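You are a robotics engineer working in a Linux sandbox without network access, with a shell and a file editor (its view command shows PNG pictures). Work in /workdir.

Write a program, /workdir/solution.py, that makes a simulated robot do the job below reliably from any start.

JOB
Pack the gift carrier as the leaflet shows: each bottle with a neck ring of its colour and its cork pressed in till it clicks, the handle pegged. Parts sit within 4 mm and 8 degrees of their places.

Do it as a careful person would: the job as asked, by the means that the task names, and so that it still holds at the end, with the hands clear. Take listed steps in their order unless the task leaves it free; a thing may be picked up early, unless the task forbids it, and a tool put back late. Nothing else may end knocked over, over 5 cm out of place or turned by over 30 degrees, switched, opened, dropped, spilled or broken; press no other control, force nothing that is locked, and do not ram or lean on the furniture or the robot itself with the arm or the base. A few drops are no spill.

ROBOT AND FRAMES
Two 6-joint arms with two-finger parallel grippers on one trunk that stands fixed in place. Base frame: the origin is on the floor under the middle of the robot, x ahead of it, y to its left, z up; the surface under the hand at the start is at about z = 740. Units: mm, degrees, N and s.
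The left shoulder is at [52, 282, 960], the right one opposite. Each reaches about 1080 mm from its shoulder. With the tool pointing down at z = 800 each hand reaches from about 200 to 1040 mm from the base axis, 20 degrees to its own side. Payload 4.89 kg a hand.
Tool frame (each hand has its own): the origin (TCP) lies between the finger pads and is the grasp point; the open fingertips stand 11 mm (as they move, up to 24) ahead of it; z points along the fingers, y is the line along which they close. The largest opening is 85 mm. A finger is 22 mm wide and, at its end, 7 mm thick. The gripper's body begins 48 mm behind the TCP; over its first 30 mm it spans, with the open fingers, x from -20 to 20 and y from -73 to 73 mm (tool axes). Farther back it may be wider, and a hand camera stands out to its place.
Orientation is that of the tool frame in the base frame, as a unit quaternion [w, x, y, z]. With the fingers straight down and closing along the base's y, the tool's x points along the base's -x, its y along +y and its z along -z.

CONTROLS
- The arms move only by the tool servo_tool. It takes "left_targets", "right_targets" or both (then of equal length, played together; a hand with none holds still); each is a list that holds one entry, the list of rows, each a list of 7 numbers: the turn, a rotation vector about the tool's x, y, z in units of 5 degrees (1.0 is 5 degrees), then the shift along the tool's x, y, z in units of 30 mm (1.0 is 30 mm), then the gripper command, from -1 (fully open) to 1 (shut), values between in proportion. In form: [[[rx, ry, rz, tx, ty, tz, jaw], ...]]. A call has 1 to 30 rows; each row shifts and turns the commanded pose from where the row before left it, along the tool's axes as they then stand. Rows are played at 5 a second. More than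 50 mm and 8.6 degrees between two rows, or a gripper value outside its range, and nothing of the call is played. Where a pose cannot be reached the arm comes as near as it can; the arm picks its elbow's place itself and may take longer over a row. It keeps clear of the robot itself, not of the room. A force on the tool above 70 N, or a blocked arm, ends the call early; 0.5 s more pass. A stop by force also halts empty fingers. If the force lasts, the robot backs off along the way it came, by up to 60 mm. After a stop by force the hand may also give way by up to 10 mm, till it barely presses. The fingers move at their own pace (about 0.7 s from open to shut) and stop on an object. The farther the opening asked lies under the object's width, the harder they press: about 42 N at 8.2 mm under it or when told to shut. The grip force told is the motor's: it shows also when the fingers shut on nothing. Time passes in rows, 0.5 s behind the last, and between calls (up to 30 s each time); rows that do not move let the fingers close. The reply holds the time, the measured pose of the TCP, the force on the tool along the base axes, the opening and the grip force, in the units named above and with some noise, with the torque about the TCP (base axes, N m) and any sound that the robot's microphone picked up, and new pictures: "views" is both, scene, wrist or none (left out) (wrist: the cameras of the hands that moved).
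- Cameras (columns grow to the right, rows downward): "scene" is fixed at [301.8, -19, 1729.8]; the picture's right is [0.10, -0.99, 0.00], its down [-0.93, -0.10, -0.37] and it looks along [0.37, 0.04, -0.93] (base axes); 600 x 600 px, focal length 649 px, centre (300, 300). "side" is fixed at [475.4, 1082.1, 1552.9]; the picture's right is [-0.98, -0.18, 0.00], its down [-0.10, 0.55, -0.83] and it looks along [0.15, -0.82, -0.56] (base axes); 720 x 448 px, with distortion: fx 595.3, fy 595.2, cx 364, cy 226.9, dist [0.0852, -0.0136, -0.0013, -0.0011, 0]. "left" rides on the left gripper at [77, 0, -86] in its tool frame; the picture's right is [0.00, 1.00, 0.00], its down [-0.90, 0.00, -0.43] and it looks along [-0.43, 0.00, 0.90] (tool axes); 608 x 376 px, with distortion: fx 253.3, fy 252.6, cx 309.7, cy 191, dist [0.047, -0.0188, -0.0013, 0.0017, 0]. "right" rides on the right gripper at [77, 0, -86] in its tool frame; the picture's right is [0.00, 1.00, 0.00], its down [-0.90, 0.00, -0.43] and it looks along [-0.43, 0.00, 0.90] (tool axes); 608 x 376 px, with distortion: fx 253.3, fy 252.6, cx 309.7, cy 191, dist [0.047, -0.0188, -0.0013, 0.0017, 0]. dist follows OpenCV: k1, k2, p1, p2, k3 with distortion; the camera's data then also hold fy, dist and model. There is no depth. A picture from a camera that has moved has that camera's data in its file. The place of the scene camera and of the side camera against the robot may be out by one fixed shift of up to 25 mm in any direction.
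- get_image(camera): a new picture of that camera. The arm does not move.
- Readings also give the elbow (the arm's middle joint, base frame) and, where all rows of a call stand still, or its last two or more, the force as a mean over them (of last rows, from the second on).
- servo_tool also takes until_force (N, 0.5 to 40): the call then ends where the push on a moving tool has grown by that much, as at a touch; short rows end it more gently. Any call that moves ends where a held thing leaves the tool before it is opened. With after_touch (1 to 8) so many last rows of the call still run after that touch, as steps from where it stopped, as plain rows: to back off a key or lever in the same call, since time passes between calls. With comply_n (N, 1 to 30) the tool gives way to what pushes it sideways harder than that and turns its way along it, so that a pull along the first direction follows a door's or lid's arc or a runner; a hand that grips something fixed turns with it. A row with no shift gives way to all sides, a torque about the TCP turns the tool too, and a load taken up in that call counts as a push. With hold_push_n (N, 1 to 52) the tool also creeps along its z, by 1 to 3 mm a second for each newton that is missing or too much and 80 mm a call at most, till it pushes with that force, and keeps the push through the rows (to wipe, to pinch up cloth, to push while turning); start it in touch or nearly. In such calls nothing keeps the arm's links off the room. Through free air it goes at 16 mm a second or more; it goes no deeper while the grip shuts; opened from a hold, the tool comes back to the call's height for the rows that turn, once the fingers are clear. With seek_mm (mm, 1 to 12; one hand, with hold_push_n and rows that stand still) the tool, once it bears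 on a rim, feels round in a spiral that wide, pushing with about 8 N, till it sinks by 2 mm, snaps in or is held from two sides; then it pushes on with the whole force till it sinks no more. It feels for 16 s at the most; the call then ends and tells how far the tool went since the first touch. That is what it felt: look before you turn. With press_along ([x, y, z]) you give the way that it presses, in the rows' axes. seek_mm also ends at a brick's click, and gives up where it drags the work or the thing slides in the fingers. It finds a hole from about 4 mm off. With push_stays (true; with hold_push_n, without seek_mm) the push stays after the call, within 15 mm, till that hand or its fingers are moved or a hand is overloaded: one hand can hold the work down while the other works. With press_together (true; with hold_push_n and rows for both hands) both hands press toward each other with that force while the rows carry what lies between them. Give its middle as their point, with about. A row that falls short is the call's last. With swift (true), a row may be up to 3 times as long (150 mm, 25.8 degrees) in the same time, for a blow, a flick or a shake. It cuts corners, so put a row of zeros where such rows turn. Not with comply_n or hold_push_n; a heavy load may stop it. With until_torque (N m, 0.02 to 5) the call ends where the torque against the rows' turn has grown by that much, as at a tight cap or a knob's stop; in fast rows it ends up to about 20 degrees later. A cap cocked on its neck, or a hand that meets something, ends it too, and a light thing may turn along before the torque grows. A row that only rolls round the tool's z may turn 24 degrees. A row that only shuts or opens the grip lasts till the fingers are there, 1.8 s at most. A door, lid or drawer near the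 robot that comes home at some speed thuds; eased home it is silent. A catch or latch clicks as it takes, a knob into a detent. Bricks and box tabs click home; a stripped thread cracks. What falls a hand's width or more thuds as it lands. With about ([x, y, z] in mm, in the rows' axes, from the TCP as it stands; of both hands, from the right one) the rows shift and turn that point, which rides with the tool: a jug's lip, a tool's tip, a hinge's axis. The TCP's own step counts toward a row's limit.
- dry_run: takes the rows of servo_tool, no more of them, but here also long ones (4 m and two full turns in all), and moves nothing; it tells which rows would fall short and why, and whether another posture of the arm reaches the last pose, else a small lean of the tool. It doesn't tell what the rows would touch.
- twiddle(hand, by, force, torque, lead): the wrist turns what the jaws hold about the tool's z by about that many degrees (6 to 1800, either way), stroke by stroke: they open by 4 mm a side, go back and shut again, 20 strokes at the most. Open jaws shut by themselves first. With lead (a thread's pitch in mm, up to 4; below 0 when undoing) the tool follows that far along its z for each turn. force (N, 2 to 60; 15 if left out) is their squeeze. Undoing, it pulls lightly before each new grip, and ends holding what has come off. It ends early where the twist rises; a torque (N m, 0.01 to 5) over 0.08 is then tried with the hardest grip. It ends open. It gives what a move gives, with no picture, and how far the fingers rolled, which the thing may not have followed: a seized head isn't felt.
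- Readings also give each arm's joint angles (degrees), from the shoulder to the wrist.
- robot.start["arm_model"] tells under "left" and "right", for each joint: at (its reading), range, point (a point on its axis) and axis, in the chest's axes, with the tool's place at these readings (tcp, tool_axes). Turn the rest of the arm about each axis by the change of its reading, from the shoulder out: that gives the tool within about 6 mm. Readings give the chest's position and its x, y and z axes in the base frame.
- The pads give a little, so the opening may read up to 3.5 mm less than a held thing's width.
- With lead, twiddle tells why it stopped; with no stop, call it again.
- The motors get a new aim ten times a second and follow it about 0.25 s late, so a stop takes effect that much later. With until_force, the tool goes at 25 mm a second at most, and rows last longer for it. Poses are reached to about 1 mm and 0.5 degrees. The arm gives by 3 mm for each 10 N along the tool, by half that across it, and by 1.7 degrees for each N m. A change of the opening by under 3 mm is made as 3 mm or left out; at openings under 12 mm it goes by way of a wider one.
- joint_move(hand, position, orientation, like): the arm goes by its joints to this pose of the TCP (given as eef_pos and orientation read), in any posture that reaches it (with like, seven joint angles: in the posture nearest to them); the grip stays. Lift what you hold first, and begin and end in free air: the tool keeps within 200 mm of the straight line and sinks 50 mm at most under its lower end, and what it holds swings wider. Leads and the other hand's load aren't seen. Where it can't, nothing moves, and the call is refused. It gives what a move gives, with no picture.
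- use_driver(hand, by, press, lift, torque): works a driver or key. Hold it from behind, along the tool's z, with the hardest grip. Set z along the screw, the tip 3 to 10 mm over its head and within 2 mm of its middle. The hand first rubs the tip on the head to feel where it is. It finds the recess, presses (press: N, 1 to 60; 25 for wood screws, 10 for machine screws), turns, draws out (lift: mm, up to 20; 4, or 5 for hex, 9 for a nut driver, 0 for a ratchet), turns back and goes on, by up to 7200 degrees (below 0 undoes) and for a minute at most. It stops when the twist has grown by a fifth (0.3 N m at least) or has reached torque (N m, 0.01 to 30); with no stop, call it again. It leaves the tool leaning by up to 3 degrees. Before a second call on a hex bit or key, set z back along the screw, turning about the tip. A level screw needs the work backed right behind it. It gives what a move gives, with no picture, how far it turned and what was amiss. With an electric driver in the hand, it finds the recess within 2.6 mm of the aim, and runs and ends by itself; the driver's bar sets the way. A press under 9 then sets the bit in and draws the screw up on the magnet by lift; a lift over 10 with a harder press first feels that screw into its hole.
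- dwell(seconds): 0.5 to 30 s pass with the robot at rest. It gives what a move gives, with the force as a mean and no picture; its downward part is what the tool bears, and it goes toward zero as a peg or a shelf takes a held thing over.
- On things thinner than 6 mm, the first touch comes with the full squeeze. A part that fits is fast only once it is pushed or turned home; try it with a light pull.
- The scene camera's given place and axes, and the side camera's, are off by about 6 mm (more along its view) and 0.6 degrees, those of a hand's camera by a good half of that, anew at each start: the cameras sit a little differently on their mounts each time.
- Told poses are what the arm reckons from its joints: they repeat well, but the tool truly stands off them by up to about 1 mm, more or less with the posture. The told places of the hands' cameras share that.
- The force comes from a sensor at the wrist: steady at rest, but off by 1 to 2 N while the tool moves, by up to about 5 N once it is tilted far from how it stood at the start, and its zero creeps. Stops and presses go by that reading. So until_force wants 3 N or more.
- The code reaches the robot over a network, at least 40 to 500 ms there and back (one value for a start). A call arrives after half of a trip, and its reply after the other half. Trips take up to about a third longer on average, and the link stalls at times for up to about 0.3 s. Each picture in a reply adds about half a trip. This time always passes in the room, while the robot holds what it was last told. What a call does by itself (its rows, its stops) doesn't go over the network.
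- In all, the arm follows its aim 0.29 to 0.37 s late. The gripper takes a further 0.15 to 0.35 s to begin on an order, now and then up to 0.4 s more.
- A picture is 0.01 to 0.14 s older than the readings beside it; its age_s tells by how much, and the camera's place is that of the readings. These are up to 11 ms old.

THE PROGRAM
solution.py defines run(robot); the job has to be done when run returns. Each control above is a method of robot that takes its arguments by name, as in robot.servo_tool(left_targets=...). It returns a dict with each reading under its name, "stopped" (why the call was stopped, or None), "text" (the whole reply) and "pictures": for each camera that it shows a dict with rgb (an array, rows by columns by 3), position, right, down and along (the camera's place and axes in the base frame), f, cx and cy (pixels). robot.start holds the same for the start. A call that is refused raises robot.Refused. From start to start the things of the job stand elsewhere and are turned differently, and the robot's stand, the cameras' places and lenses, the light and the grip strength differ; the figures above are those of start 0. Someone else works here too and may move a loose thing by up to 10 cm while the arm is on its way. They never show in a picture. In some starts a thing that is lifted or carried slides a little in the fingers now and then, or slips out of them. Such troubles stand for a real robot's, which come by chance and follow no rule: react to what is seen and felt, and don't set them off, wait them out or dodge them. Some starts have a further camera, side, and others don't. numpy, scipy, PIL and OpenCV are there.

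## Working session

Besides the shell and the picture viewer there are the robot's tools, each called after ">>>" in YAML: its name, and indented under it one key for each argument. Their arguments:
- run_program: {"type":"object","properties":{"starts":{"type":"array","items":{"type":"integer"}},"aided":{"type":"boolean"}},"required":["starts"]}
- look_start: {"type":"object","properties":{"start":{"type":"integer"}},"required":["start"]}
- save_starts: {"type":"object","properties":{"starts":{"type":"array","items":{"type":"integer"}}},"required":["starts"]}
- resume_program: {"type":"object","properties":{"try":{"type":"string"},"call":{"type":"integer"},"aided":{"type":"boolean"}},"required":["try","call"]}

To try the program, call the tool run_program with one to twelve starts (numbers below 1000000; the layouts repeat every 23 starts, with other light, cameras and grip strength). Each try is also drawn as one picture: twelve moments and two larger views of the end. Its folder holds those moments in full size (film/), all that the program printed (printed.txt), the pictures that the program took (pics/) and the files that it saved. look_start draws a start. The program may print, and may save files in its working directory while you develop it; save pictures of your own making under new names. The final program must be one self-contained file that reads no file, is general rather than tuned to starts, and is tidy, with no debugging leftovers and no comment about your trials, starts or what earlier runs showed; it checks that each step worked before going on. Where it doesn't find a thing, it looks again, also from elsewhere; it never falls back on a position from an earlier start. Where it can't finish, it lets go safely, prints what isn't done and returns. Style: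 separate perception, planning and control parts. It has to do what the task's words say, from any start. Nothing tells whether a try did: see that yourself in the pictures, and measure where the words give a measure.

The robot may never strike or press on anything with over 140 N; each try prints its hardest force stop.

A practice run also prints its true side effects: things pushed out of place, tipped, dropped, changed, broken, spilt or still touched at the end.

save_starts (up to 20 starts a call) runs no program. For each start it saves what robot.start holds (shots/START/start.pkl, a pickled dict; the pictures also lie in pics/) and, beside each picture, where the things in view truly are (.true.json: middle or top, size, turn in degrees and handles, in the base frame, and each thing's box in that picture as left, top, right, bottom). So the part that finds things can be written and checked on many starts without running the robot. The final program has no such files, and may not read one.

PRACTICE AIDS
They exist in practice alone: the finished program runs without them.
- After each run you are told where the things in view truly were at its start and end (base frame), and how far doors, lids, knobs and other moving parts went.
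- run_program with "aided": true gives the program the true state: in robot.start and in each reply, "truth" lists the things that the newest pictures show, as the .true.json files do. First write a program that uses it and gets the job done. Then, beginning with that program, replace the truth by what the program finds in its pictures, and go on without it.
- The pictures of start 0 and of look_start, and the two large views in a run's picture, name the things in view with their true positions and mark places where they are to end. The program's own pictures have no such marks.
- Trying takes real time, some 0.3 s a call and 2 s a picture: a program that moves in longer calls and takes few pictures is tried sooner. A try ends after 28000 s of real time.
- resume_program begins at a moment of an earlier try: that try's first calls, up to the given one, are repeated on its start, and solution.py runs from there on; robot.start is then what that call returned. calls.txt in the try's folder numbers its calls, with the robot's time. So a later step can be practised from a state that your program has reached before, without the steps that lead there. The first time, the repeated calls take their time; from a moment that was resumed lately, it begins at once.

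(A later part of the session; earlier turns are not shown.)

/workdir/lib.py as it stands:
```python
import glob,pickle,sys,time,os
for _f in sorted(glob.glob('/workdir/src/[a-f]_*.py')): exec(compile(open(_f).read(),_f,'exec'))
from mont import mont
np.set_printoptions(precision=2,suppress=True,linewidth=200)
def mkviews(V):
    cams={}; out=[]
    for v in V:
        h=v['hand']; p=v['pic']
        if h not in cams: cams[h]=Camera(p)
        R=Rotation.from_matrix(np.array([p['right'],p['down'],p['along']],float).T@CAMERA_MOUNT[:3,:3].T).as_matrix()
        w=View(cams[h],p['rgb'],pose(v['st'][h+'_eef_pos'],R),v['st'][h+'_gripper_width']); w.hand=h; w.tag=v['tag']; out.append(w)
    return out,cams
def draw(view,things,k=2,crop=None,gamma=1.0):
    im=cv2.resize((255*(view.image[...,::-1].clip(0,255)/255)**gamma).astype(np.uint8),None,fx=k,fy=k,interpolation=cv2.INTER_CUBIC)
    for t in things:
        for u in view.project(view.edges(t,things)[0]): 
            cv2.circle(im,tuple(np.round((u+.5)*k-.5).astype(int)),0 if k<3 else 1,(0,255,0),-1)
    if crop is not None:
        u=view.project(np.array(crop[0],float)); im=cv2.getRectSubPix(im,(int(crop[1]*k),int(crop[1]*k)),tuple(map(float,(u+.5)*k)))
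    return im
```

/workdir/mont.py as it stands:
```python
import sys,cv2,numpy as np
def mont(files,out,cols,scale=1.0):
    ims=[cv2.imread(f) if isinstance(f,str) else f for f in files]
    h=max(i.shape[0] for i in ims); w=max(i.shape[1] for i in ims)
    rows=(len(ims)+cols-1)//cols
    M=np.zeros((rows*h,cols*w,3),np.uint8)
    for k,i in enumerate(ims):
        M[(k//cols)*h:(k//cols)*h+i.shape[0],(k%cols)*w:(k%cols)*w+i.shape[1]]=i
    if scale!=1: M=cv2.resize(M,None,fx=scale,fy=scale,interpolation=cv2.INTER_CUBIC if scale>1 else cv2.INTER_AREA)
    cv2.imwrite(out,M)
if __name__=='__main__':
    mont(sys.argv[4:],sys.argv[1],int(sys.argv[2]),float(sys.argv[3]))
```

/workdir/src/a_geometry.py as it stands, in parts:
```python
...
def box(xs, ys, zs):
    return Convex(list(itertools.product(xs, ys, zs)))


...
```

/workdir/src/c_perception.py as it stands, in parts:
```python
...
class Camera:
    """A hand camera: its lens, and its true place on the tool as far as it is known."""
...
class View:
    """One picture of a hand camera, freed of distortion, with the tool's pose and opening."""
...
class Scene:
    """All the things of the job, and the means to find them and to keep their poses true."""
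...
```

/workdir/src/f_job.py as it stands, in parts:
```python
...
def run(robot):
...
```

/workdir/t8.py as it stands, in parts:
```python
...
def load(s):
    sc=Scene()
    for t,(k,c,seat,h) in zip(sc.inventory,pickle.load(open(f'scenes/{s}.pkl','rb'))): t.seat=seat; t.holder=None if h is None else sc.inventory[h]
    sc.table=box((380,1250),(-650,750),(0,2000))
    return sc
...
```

>>> run_program:
  starts: [1,20]

```text
start 1: the program ran to its end; ended at 265 s after 114 calls; force stops 0; side effects: none; picture: runs/012_start1/film.png
truly, at the start (base frame, mm): 
truly, at the end (base frame, mm): bottle carrier middle [783.0, 69.0, 828.0], turned -82.0 degrees; slotted divider middle [784.0, 69.0, 773.0], turned -107.0 degrees; slotted divider middle [789.0, 64.0, 796.0], turned 157.0 degrees; small sloe gin bottle middle [580.0, 156.0, 800.0], turned 102.0 degrees; neck ring middle [861.0, -171.0, 746.0], turned 135.0 degrees; small sloe gin bottle middle [757.0, 38.0, 850.0], turned 126.0 degrees; neck ring middle [524.0, 74.0, 746.0], turned 69.0 degrees; small elderflower bottle middle [907.0, 93.0, 800.0], turned 1.0 degrees; neck ring middle [910.0, 149.0, 746.0], turned -79.0 degrees; small elderflower bottle middle [712.0, 352.0, 800.0], turned 156.0 degrees; neck ring middle [548.0, -49.0, 746.0], turned 37.0 degrees; handle bar middle [789.0, -316.0, 746.0], turned -167.0 degrees; brass peg middle [941.0, -67.0, 754.0], turned -8.0 degrees; brass peg middle [632.0, -69.0, 754.0], turned -37.0 degrees; cork stopper middle [695.0, 6.0, 753.0], turned 151.0 degrees; cork stopper middle [967.0, -14.0, 753.0], turned -63.0 degrees
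w 4 (left hand): the force on the tool changed by as much as was asked; the commanded pose now lies on the row's line, as far along as the tool got
    feel True left [ 0.4  0.4 62.6] F [ 0.4 -0.5  2.1] M [-90. -20. -50.]
    open 14 14.0 grip 0.0 F [0.5 0.1 1.2]
  reached [ 1.1  0.3 60.9 -0.2 -0.6  0.3]
TAKE red bottle [912.7 225.5 740. ] call 84 t204 left c1.1 +10/126>+10/112 tip [  2.4   0.6 103.5]
    open 34 34.0 grip 0.0 F [-0.2 -0.4  0.6]
    v30 confirm red bottle True [ 0.4  0.1  0.   0.  -0.   0. ] e0.25 a0.65/1.0
    v31 confirm red bottle True [ 0.9  0.7  0.  -0.   0.   0.4] e0.30 a0.57/1.0
    feel False left [ 0.7 -0.2 -0.1] F [ 0.1 -0.8  0.6] M [130.  30.  10.]
    open 0 18.1 grip 42.6 F [-0.4 -0.5  0.5]
    v32 in hand [ 1.5 -0.1 -0.9  0.  -0.7  0. ] e0.29 w 18.1 F [-0.3 -0.1 -1.5]
  LEAVE [761.5  41.2 748.1] call 95
    v33 in hand [ 0.6 -0.1 -0.8  0.1 -0.1  0. ] e0.31 w 18.1 F [-0.5 -0.5 -1.2]
    v33 confirm carrier True [ 0.2  0.5 -0.  -0.  -0.   0.7] e0.71 a0.95/0.5
    v34 in hand [ 3.6  0.  -4.7 -0.   0.8 -0. ] e0.34 w 18.1 F [-0.8 -0.5 -1.4]
    v34 confirm carrier True [-0.1  0.1 -0.1 -0.   0.  -0.1] e0.74 a0.91/0.3
      ! 104 stopped in row 4 (left hand): the force on the tool changed by as much as was asked; the commanded pose now lies on the row's line, as far along as the tool got | left joints allow a turn about the tool's z of: [300.0, -40.0] stopped in row 4 (left hand): the force on the tool changed by as much as was asked; the commanded pose now lies on the row's line, as far along as the tool got
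    feel True left [-0.2  0.  55.8] F [-0.5 -0.8 -0.5] M [ 80. -40.  30.]
    open 27 27.5 grip 0.1 F [-0.6 -0.5  0.4]
  reached [ 0.3 -0.3 53.8 -0.1 -0.2 -0.2]
TAKE red bottle [580.4 156.3 739.9] call 108 t245 left c1.4 +0/-166>+0/-67 tip [  0.    0.  100.5]
    open 34 33.5 grip 0.1 F [ 0.1 -0.3  0.1]
    v38 confirm red bottle True [-0.8 -0.3 -0.   0.  -0.   0.2] e0.51 a0.28/1.0
    v39 confirm red bottle False [ 0.2  0.3 -0.   0.  -0.   0.2] e0.34 a0.33/1.0
Traceback (most recent call last):
  File "solution.py", line 1441, in run
    try: _run(robot)
         ~~~~^^^^^^^
  File "solution.py", line 1399, in run
    job.pack(thing)
    ~~~~~~~~^^^^^^^
  File "solution.py", line 1390, in pack
    self.take(thing, leg)
    ~~~~~~~~~^^^^^^^^^^^^
  File "solution.py", line 1417, in g
    r=f(self,*a,**k)
  File "solution.py", line 1344, in take
    raise Setback(f"the {thing} is gone")
<run_path>.Setback: the red bottle is gone

start 20: the program ran to its end; ended at 455 s after 190 calls; force stops 0; side effects: none; picture: runs/012_start20/film.png
truly, at the start (base frame, mm): 
truly, at the end (base frame, mm): bottle carrier middle [793.0, 164.0, 828.0], turned 93.0 degrees; slotted divider middle [793.0, 164.0, 811.0], turned 94.0 degrees; slotted divider middle [792.0, 163.0, 810.0], turned -177.0 degrees; small sloe gin bottle middle [770.0, 135.0, 808.0], turned 103.0 degrees; neck ring middle [944.0, -69.0, 746.0], turned -27.0 degrees; small sloe gin bottle middle [818.0, 191.0, 808.0], turned 3.0 degrees; neck ring middle [634.0, 165.0, 746.0], turned -128.0 degrees; small elderflower bottle middle [766.0, 189.0, 808.0], turned 36.0 degrees; neck ring middle [861.0, -160.0, 746.0], turned 78.0 degrees; small elderflower bottle middle [821.0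, 138.0, 808.0], turned -127.0 degrees; neck ring middle [852.0, -10.0, 746.0], turned -131.0 degrees; handle bar middle [565.0, 6.0, 746.0], turned 11.0 degrees; brass peg middle [827.0, 57.0, 754.0], turned 137.0 degrees; brass peg middle [676.0, 232.0, 754.0], turned -72.0 degrees; cork stopper middle [553.0, -67.0, 753.0], turned -159.0 degrees; cork stopper middle [492.0, -84.0, 753.0], turned -46.0 degrees
.5 -0.8] F [-0.4  0.9  0.2] M [-110.  -70.   20.]
    open 0 18.4 grip 30.9 F [0.1 0.8 0.5]
    v48 in hand [ 1.2  0.1  0.1  0.  -1.5  0. ] e0.54 w 18.4 F [ 0.2  0.4 -2.2]
  LEAVE [767.  185.9 748.2] call 148
    v49 in hand [ 0.6  0.1 -0.8  0.1 -0.4  0. ] e0.61 w 18.4 F [ 0.   0.4 -1.6]
    v49 confirm carrier True [-0.2  0.3 -0.6  0.   0.   0.5] e0.70 a0.87/0.4
    v50 in hand [ 0.2  0.1  0.1  0.  -0.1  0. ] e0.57 w 18.4 F [ 0.3  0.  -1. ]
    v50 confirm carrier True [ 0.1  0.6  0.2 -0.1 -0.  -0. ] e0.76 a0.79/0.3
      ! 159 stopped in row 9 (left hand): the force on the tool changed by as much as was asked; the commanded pose now lies on the row's line, as far along as the tool got | left joints allow a turn about the tool's z of: [80.0, -260.0] stopped in row 9 (left hand): the force on the tool changed by as much as was asked; the commanded pose now lies on the row's line, as far along as the tool got
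    feel True left [-0.4  0.6  3.2] F [ 0.6  0.1 -1.2] M [-70. 110.  20.]
    open 27 26.9 grip 0.1 F [ 0.4 -0.   0.3]
  reached [-1.3 -0.1  1.2  0.1  0.3  0.1]
TAKE yellow bottle [564.1 295.7 739.9] call 163 t396 left c1.2 +10/26>+10/78 tip [  2.4  -0.6 100.5]
    open 34 34.0 grip 0.0 F [0.2 0.1 0.8]
    v54 confirm yellow bottle True [-0.2  0.2 -0.  -0.  -0.   0.2] e0.58 a0.78/1.0
    v55 confirm yellow bottle True [ 0.6  0.2 -0.1  0.  -0.   1.2] e0.56 a0.74/1.0
    feel False left [ 0.6 -0.2 -0.3] F [1.2 1.2 0.6] M [-150.  140.   20.]
    open 0 18.9 grip 30.8 F [1.1 1.1 0.9]
    v56 in hand [ 1.2  0.4 -0.2 -0.4 -1.4 -0.1] e0.56 w 18.9 F [ 0.   0.8 -1.8]
  LEAVE [820.  139.  747.8] call 174
    v57 in hand [-0.  -0.   0.1 -0.1  0.2 -0. ] e0.53 w 18.9 F [-0.1  1.5 -1.4]
    v57 confirm carrier True [-0.7  0.3  0.1 -0.   0.  -0.1] e0.67 a0.80/0.2
    v58 in hand [ 1.1  0.  -1.5 -0.  -0.3 -0. ] e0.53 w 18.9 F [ 0.3  0.9 -2. ]
    v58 confirm carrier True [ 0.6  0.   0.2 -0.   0.   0.2] e0.72 a0.00/0.0
      ! 184 stopped in row 8 (left hand): the force on the tool changed by as much as was asked; the commanded pose now lies on the row's line, as far along as the tool got | left joints allow a turn about the tool's z of: [260.0, -90.0] stopped in row 8 (left hand): the force on the tool changed by as much as was asked; the commanded pose now lies on the row's line, as far along as the tool got
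    feel True left [ 0.9 -0.8  4. ] F [ 1.   1.3 -0.9] M [-110.   80.    0.]
    open 27 27.1 grip 0.0 F [0.4 1.4 0.1]
  reached [ 0.3  0.7  1.9 -0.   0.3  0.1]
```

```bash
cd /workdir && cut -c1-150 runs/012_start1/printed.txt | head -42; echo; cut -c1-150 runs/012_start20/printed.txt | head -80
```

```text
TAKE slot-up divider [774.8 232.3 745.1] call 31 t42 left c3.7 +0/-71>+0/-91 tip [-14.1   0.   44.5]
    open 21 21.3 grip 0.0 F [-0.3  0.2  0.3]
    v14 confirm slot-up divider True [-0.7  0.8  1.   0.3  0.2  0.4] e0.63 a0.00/0.0
    v15 confirm slot-up divider True [-0.3  0.3  0.5  0.2 -0.3  0.3] e0.46 a0.00/0.0
    feel False left [-0.2  0.5 -0.1] F [-0.3 -0.5  0.5] M [ 60. -40.  10.]
    open 0 4.9 grip 40.4 F [ 0.2 -0.2  0.3]
    v16 in hand [ 1.4 -0.5 -3.6  0.4  0.  -0.2] e0.39 w 4.9 F [-0.2  0.  -0.5]
  LEAVE [784.5  66.7 748. ] call 42
    v17 in hand [-3.9  0.4  6.1 -0.4 -0.5  0.2] e0.71 w 4.9 F [ 0.1 -0.5  0.2]
    v17 confirm carrier True [-0.  -0.6 -0.5  0.  -0.  -0.1] e0.72 a0.99/0.7
    v18 in hand [-0.8  0.1  3.9 -0.2 -2.3 -0. ] e0.75 w 4.9 F [ 0.  -0.4  0.2]
    v18 confirm carrier True [-0.2  0.   0.1  0.  -0.   0.1] e0.76 a0.99/0.6
    feel False left [-0.   0.3  0.2] F [-0.1 -0.2 -0.3] M [ 40. -30.   0.]
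    feel False left [-0.6 -0.3 -0. ] F [ 0.3 -0.2 -0.3] M [ 50.  50. -10.]
    feel False left [ 0.1  0.3 -0. ] F [ 0.2  0.  -0.4] M [-30.   0. -30.]
      ! 54 stopped in row 10 (left hand): the force on the tool changed by as much as was asked; the commanded pose now lies on the row's line, as far
    feel True left [ 0.   0.1 38.3] F [0.4 0.2 0.5] M [-30.  60.   0.]
    open 14 14.0 grip 0.1 F [ 0.3 -0.2  0.4]
  reached [-0.1  0.2 36.3  0.2 -0.  -0.1]
TAKE slot-down divider [816.3 246.2 745.3] call 58 t152 left c1.9 -10/109>-10/-1 tip [-28.2   0.   35.5]
    open 21 20.8 grip 0.1 F [0.5 0.3 0.3]
    v22 confirm slot-down divider True [ 0.1  0.2 -1.1 -0.3 -0.1 -0.1] e0.78 a0.00/0.0
    v23 confirm slot-down divider True [-0.2 -0.   0.7  0.1  0.9  0.3] e0.64 a0.00/0.0
    feel False left [-0.6 -0.4 -0.2] F [0.6 0.1 0. ] M [-30.  80.  20.]
    open 0 4.9 grip 40.0 F [0.5 0.1 0.1]
    v24 in hand [-1.4 -0.   2.3 -0.1 -0.9  0.1] e0.65 w 4.9 F [ 0.1 -0.1 -0.4]
  LEAVE [784.4  66.2 747.6] call 71
    v25 in hand [-0.1  0.  -0.1  0.   0.1  0.1] e0.53 w 4.9 F [ 0.3 -0.1  0.3]
    v25 confirm carrier True [ 0.9  0.9  0.5 -0.  -0.   2.5] e0.15 a0.69/0.7
    v26 in hand [ 0.4 -0.  -2.5  0.   1.2  0. ] e0.56 w 4.9 F [ 0.3 -0.1  0.1]
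    v26 confirm carrier True [-1.8  2.3 -0.  -0.   0.   5.9] e0.78 a0.95/0.5
      ! 80 stopped in row 4 (left hand): the force on the tool changed by as much as was asked; the commanded pose now lies on the row's line, as far 
    feel True left [ 0.4  0.4 62.6] F [ 0.4 -0.5  2.1] M [-90. -20. -50.]
    open 14 14.0 grip 0.0 F [0.5 0.1 1.2]
  reached [ 1.1  0.3 60.9 -0.2 -0.6  0.3]
TAKE red bottle [912.7 225.5 740. ] call 84 t204 left c1.1 +10/126>+10/112 tip [  2.4   0.6 103.5]
    open 34 34.0 grip 0.0 F [-0.2 -0.4  0.6]
    v30 confirm red bottle True [ 0.4  0.1  0.   0.  -0.   0. ] e0.25 a0.65/1.0
    v31 confirm red bottle True [ 0.9  0.7  0.  -0.   0.   0.4] e0.30 a0.57/1.0
    feel False left [ 0.7 -0.2 -0.1] F [ 0.1 -0.8  0.6] M [130.  30.  10.]
    open 0 18.1 grip 42.6 F [-0.4 -0.5  0.5]
    v32 in hand [ 1.5 -0.1 -0.9  0.  -0.7  0. ] e0.29 w 18.1 F [-0.3 -0.1 -1.5]

TAKE slot-up divider [652.1 324.4 745.1] call 31 t45 left c3.7 +0/-91>+0/97 tip [16.9 -0.  44.5]
    open 21 21.6 grip 0.0 F [-0.2  1.2 -0.3]
    v14 confirm slot-up divider True [ 0.2  1.7  1.8 -0.2 -0.3  0.5] e0.74 a0.00/0.0
    v15 confirm slot-up divider True [ 0.6  1.8  1.5  0.2 -0.4  0.3] e0.67 a0.00/0.0
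    feel False left [0.4 0.2 0.8] F [-0.5  0.9  0.5] M [-170.  -60.    0.]
    open 0 4.8 grip 28.5 F [0.  0.5 0.4]
    v16 in hand [-0.8 -0.2  2.   0.1 -0.5 -0.1] e0.37 w 4.8 F [ 0.1  0.7 -0.8]
  LEAVE [795.3 167.7 747.7] call 42
    v17 in hand [-2.  -0.1  3.1  0.4 -1.3 -0.1] e0.54 w 4.8 F [ 0.  -0.1  0.6]
    v17 confirm carrier True [-0.4 -0.2 -0.3 -0.  -0.   0.1] e0.75 a0.96/0.8
    v18 in hand [ 0.1  0.2  0.2  0.  -0.3  0.1] e0.67 w 4.8 F [-0.1  0.7  0.9]
    v18 confirm carrier True [ 0.4  0.6  0.5 -0.1  0.   0. ] e0.74 a0.97/0.5
    feel False left [0.4 0.3 0.2] F [0.5 0.7 0. ] M [-100.   50.    0.]
    feel False left [ 0.5 -0.1  0.3] F [0.6 0.6 0.8] M [-50. 110.   0.]
    feel False left [ 0.7 -0.4  0.3] F [-0.3  0.3  0.8] M [-50.  40.  20.]
      ! 55 stopped in row 11 (left hand): the force on the tool changed by as much as was asked; the commanded pose now lies on the row's line, as far
    feel True left [ 0.8 -0.1 38.6] F [-0.6  1.1  1.3] M [-170. -130.  -20.]
    open 14 14.0 grip 0.0 F [-0.9  1.   0.5]
  reached [ 0.1  0.9 36.6  0.2  0.1  0. ]
TAKE slot-down divider [695.7 323.5 744.9] call 59 t167 left c1.6 +10/89>+10/7 tip [28.2  0.  35.5]
    open 21 20.7 grip 0.1 F [ 0.1  1.1 -0.5]
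    v22 confirm slot-down divider True [-0.1  0.4  0.2  0.  -0.  -0.3] e0.75 a0.00/0.0
    v23 confirm slot-down divider True [ 1.3 -0.2  0.1 -0.8 -2.9  0.4] e0.72 a0.00/0.0
    feel False left [-0.3  0.1 -0. ] F [0.5 0.6 0.3] M [-90.  70. -10.]
    open 0 4.8 grip 28.8 F [0.5 0.8 0.2]
    v24 in hand [-0.5 -0.   0.1  0.1  0.6  0. ] e0.60 w 4.8 F [-0.3  1.2 -0.7]
  LEAVE [795.2 168.  747.9] call 71
    v25 in hand [-0.   0.   0.1  0.1  0.2  0. ] e0.63 w 4.8 F [0.3 1.  0.7]
    v25 confirm carrier True [ 0.1 -0.7 -0.3  0.1 -0.  -4. ] e0.38 a0.88/0.9
    v26 in hand [ 0.   0.   0.1  0.1 -0.   0. ] e0.57 w 4.8 F [0.8 0.  1.3]
    v26 confirm carrier True [-0.6 -0.4  0.1 -0.   0.  -2.3] e0.89 a0.98/0.8
      ! 80 stopped in row 1 (left hand): the force on the tool changed by as much as was asked; the commanded pose now lies on the row's line, as far 
    feel True left [-0.1  0.8 58.6] F [0.2 0.1 0.1] M [-50.  30.  10.]
    open 14 14.0 grip 0.1 F [0.2 0.3 0.3]
  reached [-0.2  1.  56.6  0.1 -0.  -0.1]
TAKE red bottle [909.4 107.1 739.9] call 84 t214 left c1.2 +20/-165>+20/105 tip [  2.4   0.6 103.5]
    open 34 34.0 grip 0.1 F [-0.5  0.4 -0.4]
    v30 confirm red bottle True [-2.  -1.  -0.  -0.   0.   0.1] e0.52 a0.78/1.0
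    v31 confirm red bottle True [-0.2 -0.  -0.   0.   0.   0.1] e0.44 a0.70/1.0
    feel False left [-0.  -0.2  0.3] F [ 0.1  0.9 -0.3] M [-120.   40.  -40.]
    open 0 18.9 grip 31.1 F [-0.1  1.1 -0.4]
    v32 in hand [ 0.6  0.1  0.4  0.  -0.1  0. ] e0.37 w 18.9 F [-0.3  0.4 -2.6]
  LEAVE [769.6 141.6 747.8] call 96
    v33 in hand [ 0.3  0.  -0.7  0.  -0.1  0. ] e0.46 w 18.9 F [-0.4  1.5 -1.6]
    v33 confirm carrier True [-1.9 -0.2  0.5  0.   0.  -0.2] e0.66 a0.92/0.3
    v34 in hand [ 1.1  0.1 -1.  -0.  -1.4  0. ] e0.47 w 18.9 F [-0.6  1.5 -2. ]
    v34 confirm carrier True [ 0.2 -1.1 -0.3  0.1  0.   0.7] e0.67 a0.93/0.3
      ! 107 stopped in row 9 (left hand): the force on the tool changed by as much as was asked; the commanded pose now lies on the row's line, as far
    feel True left [ 0.6 -2.2  3.7] F [-0.3  1.   0.3] M [-160.  -40.    0.]
    open 27 27.1 grip 0.0 F [-0.6  1.2  0.1]
  reached [ 2.4  0.9  1.7  0.1 -0.1  0.2]
TAKE red bottle [761.5 427.9 739.6] call 111 t280 left c1.2 +0/-126>+0/-74 tip [  0.    0.  100.5]
    open 34 34.5 grip 0.1 F [0.1 0.4 0.5]
    v38 confirm red bottle True [-0.1  0.3  0.   0.   0.  -0.1] e0.43 a0.53/1.0
    v39 confirm red bottle True [ 0.  -0.   0.   0.   0.  -0.5] e0.40 a0.46/1.0
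    feel False left [-0.4  0.1  0.2] F [-0.1  0.4  0.6] M [-70. -50.  20.]
    open 0 17.9 grip 30.6 F [-0.1  0.4  0.8]
    v40 in hand [-0.  -0.1 -0.5  0.1  1.1 -0. ] e0.50 w 17.9 F [ 0.1  0.5 -1.9]
  LEAVE [817.9 191.4 747.9] call 123
    v41 in hand [ 0.5 -0.1  0.6  0.1 -1.6 -0. ] e0.40 w 17.9 F [-0.3  1.3 -0.9]
    v41 confirm carrier True [ 0.4 -3.9  0.2 -0.  -0.   2. ] e0.82 a0.92/0.4
    v42 in hand [ 0.1 -0.   0.2  0.1 -1.5  0. ] e0.33 w 17.9 F [-0.1  1.1 -0.6]
    v42 confirm carrier True [-0.1  0.2  0.1 -0.  -0.  -0. ] e0.75 a0.91/0.3
      ! 133 stopped in row 9 (left hand): the force on the tool changed by as much as was asked; the commanded pose now lies on the row's line, as far
    feel True left [ 0.2 -2.   1.4] F [ 0.1  0.3 -1.1] M [-90.   0.  10.]
    open 27 26.9 grip 0.0 F [0.2 0.5 0.1]
  reached [ 1.5 -0.2 -0.6 -0.1  0.2 -0.1]
TAKE yellow bottle [869.  386.5 739.9] call 137 t338 left c1.1 +10/56>+10/-102 tip [ -2.4   0.6 100.5]
    open 34 33.6 grip 0.1 F [ 0.2  0.7 -0.1]
    v46 confirm yellow bottle True [ 0.1  0.2 -0.1  0.  -0.   0.3] e0.67 a0.78/1.0
    v47 confirm yellow bottle True [ 0.3  0.2 -0.1 -0.  -0.  -0.1] e0.63 a0.75/1.0
    feel False left [-0.4  0.5 -0.8] F [-0.4  0.9  0.2] M [-110.  -70.   20.]
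    open 0 18.4 grip 30.9 F [0.1 0.8 0.5]
    v48 in hand [ 1.2  0.1  0.1  0.  -1.5  0. ] e0.54 w 18.4 F [ 0.2  0.4 -2.2]
  LEAVE [767.  185.9 748.2] call 148
    v49 in hand [ 0.6  0.1 -0.8  0.1 -0.4  0. ] e0.61 w 18.4 F [ 0.   0.4 -1.6]
    v49 confirm carrier True [-0.2  0.3 -0.6  0.   0.   0.5] e0.70 a0.87/0.4
    v50 in hand [ 0.2  0.1  0.1  0.  -0.1  0. ] e0.57 w 18.4 F [ 0.3  0.  -1. ]
    v50 confirm carrier True [ 0.1  0.6  0.2 -0.1 -0.  -0. ] e0.76 a0.79/0.3
      ! 159 stopped in row 9 (left hand): the force on the tool changed by as much as was asked; the commanded pose now lies on the row's line, as far
```

View /workdir/runs/012_start20/film.png

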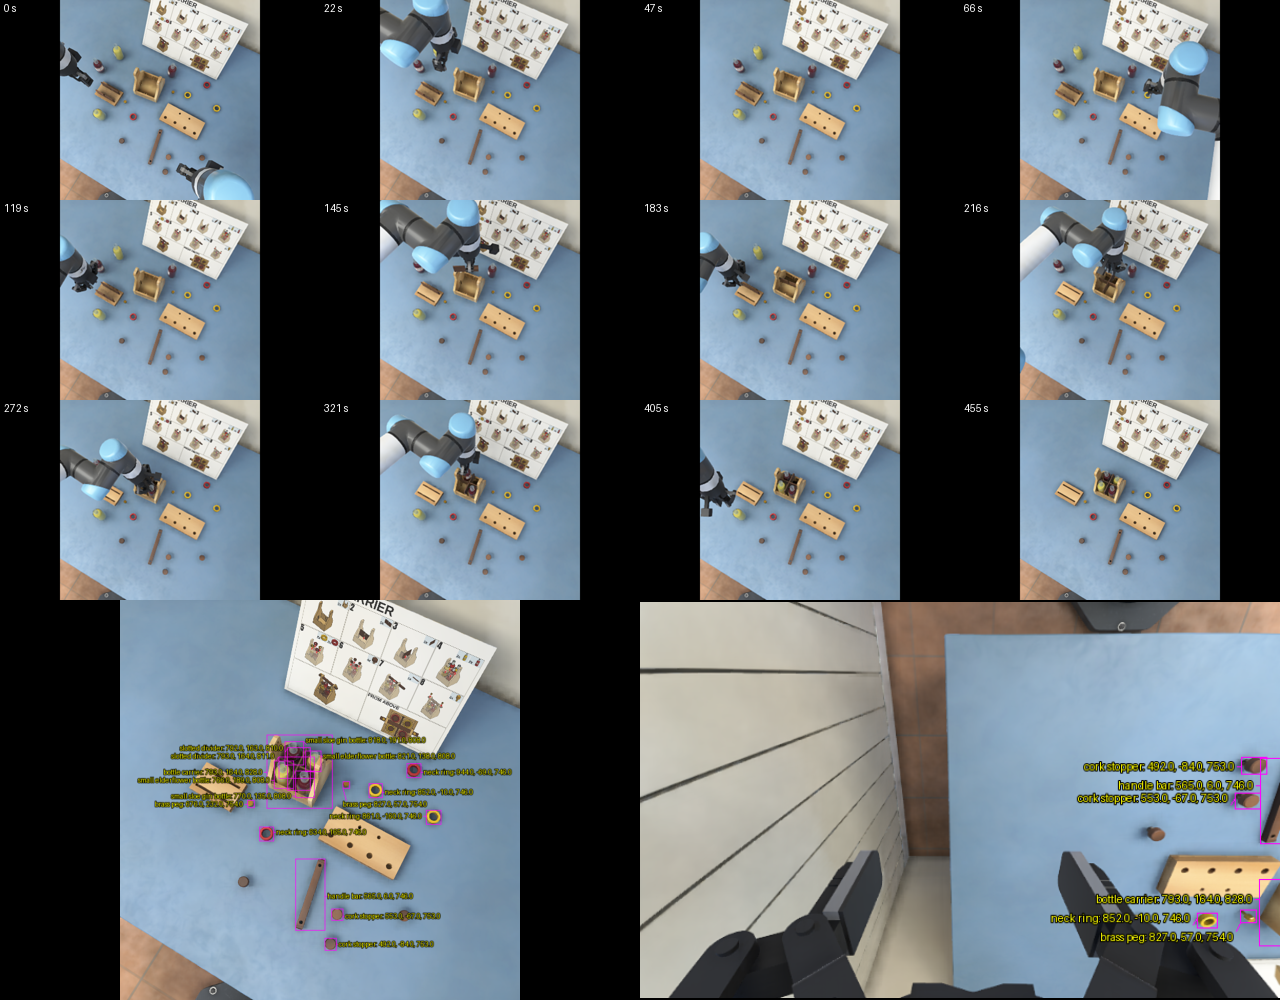

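```bash
cd /workdir && cat >> lib.py <<'E'
class FakeHand:
    def __init__(s,name,p): s.name,s.pose=name,p
def restore(state,poses):
    sc=Scene(); H={n:FakeHand(n,p) for n,p in poses.items()}
    for t,(seat,h) in zip(sc.inventory,state): t.seat=seat; t.holder=None if h is None else H[h] if isinstance(h,str) else sc.inventory[h]
    sc.table=box((380,1250),(-650,750),(0,2000)); return sc
class Run:
    def __init__(s,name):
        s.log,s.end=pickle.load(open(f'runs/{name}/log.pkl','rb')); s.cams={}
        for e in s.log: s.cams.setdefault(e['hand'],Camera(e['pic']))
        for e in s.log: s.cams[e['hand']].mount=e['mount']
    def view(s,i):
        e=s.log[i]; v=View(s.cams[e['hand']],e['pic']['rgb'],e['tool'],e['width']); v.index=i; return v
    def scene(s,i,after=False):
        "state when picture i was taken, or (after) when the next was"
        e=s.log[i]; return restore((s.log[i+1]['state'] if i+1<len(s.log) else s.end) if after else e['state'],e['poses'])
def show(name,idx,k=1.5,cols=2,out='v/a.png',box=None,after=True,dots=True):
    r=Run(name); o=[]
    for i in idx:
        im=draw(r.view(i),r.scene(i,after).things if dots else [],k,gamma=.8)
        if box: im=im[int(box[1]*k):int(box[3]*k),int(box[0]*k):int(box[2]*k)].copy()
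        cv2.putText(im,str(i),(5,20),0,.7,(0,255,255),2); o.append(im)
    mont(o,out,cols)
E
cat > sh.py <<'E'
from lib import *
import argparse
a=argparse.ArgumentParser(); a.add_argument('run'); a.add_argument('idx',type=int,nargs='+'); a.add_argument('-k',type=float,default=2); a.add_argument('-c',type=int,default=3)
a.add_argument('-b',default='154,20,454,320'); a.add_argument('-n',action='store_true'); a.add_argument('-p',action='store_true'); a=a.parse_args()
r=a.run if '_' in a.run and 'start' in a.run else '%03d_start%d'%tuple(map(int,a.run.split('_')))
show(r,a.idx,a.k,a.c,box=[int(x) for x in a.b.split(',')] if a.b!='all' else None,dots=not a.n,after=not a.p)
E
python3 sh.py 12_1 15 16 17 18 19 20 34 38 39
```

```text
(no output)
```

View /workdir/v/a.png

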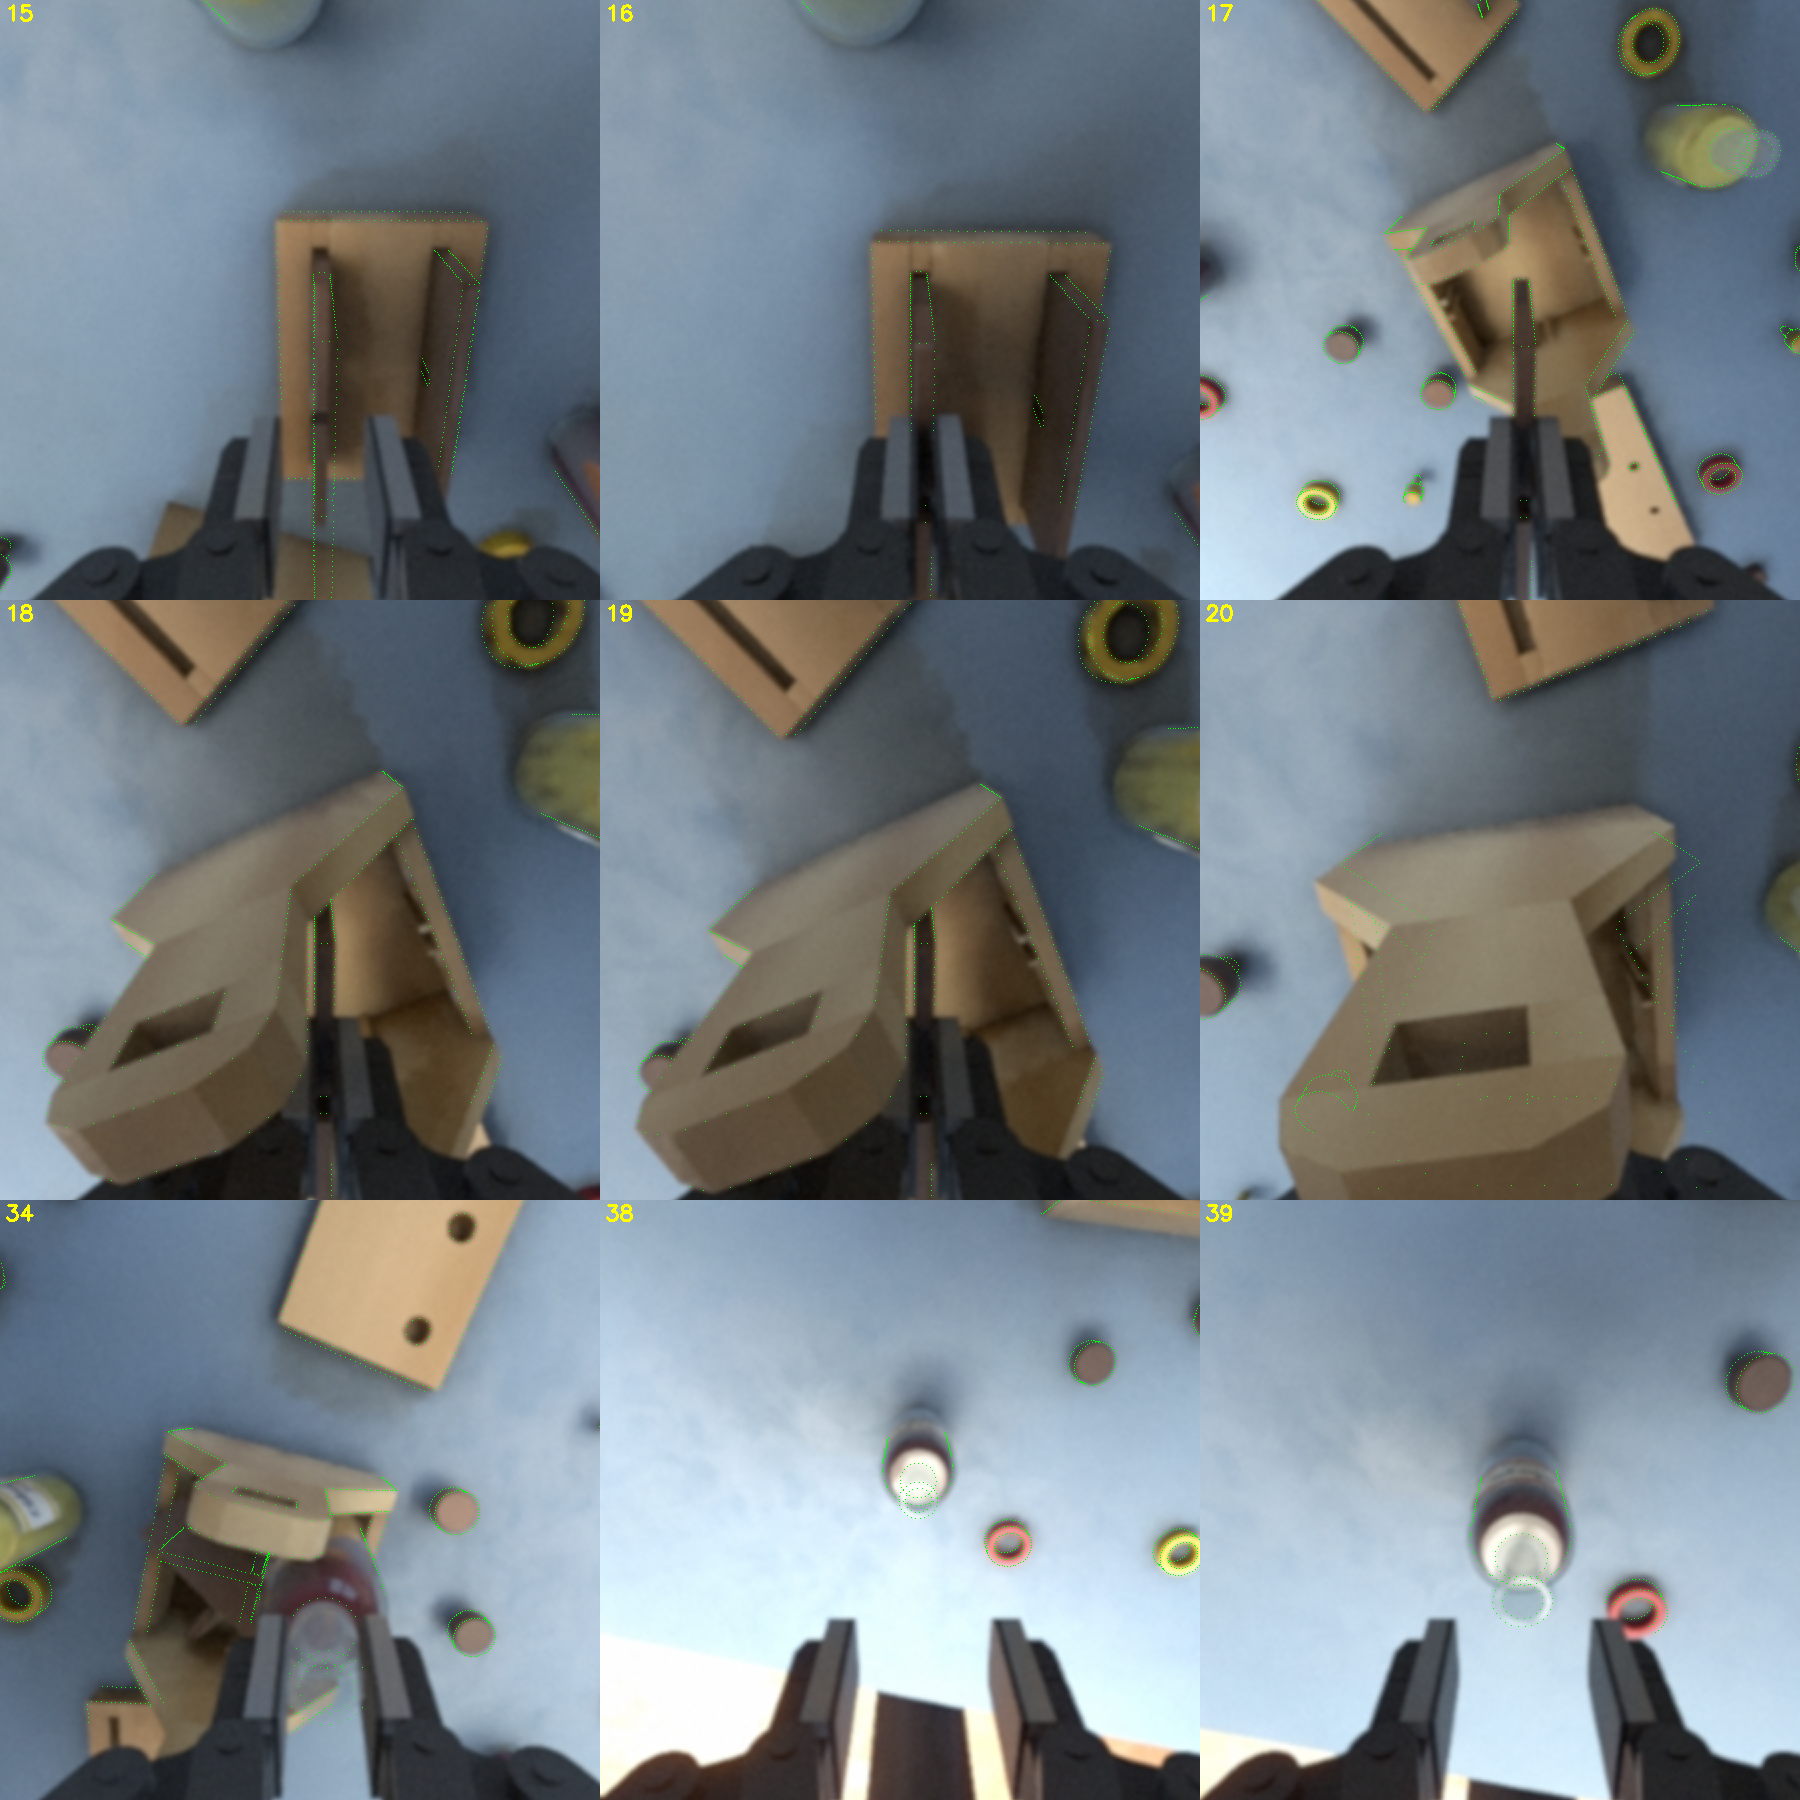

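```bash
cd /workdir && python3 - <<'E'
from lib import *
o=[]
for n,idx in(('012_start1',(16,17,18,24,25,26,32,33,34)),('012_start20',(16,17,18,24,25,26,48,49,50))):
    r=Run(n)
    for i in idx:
        im=draw(r.view(i),[t for t in r.scene(i,True).things if isinstance(t.holder,FakeHand)],3,gamma=.6)[300:1050,840:1040].copy(); cv2.putText(im,str(i),(5,20),0,.7,(0,255,255),2); o.append(im)
mont(o,'v/a.png',9)
E
```

```text
(no output)
```

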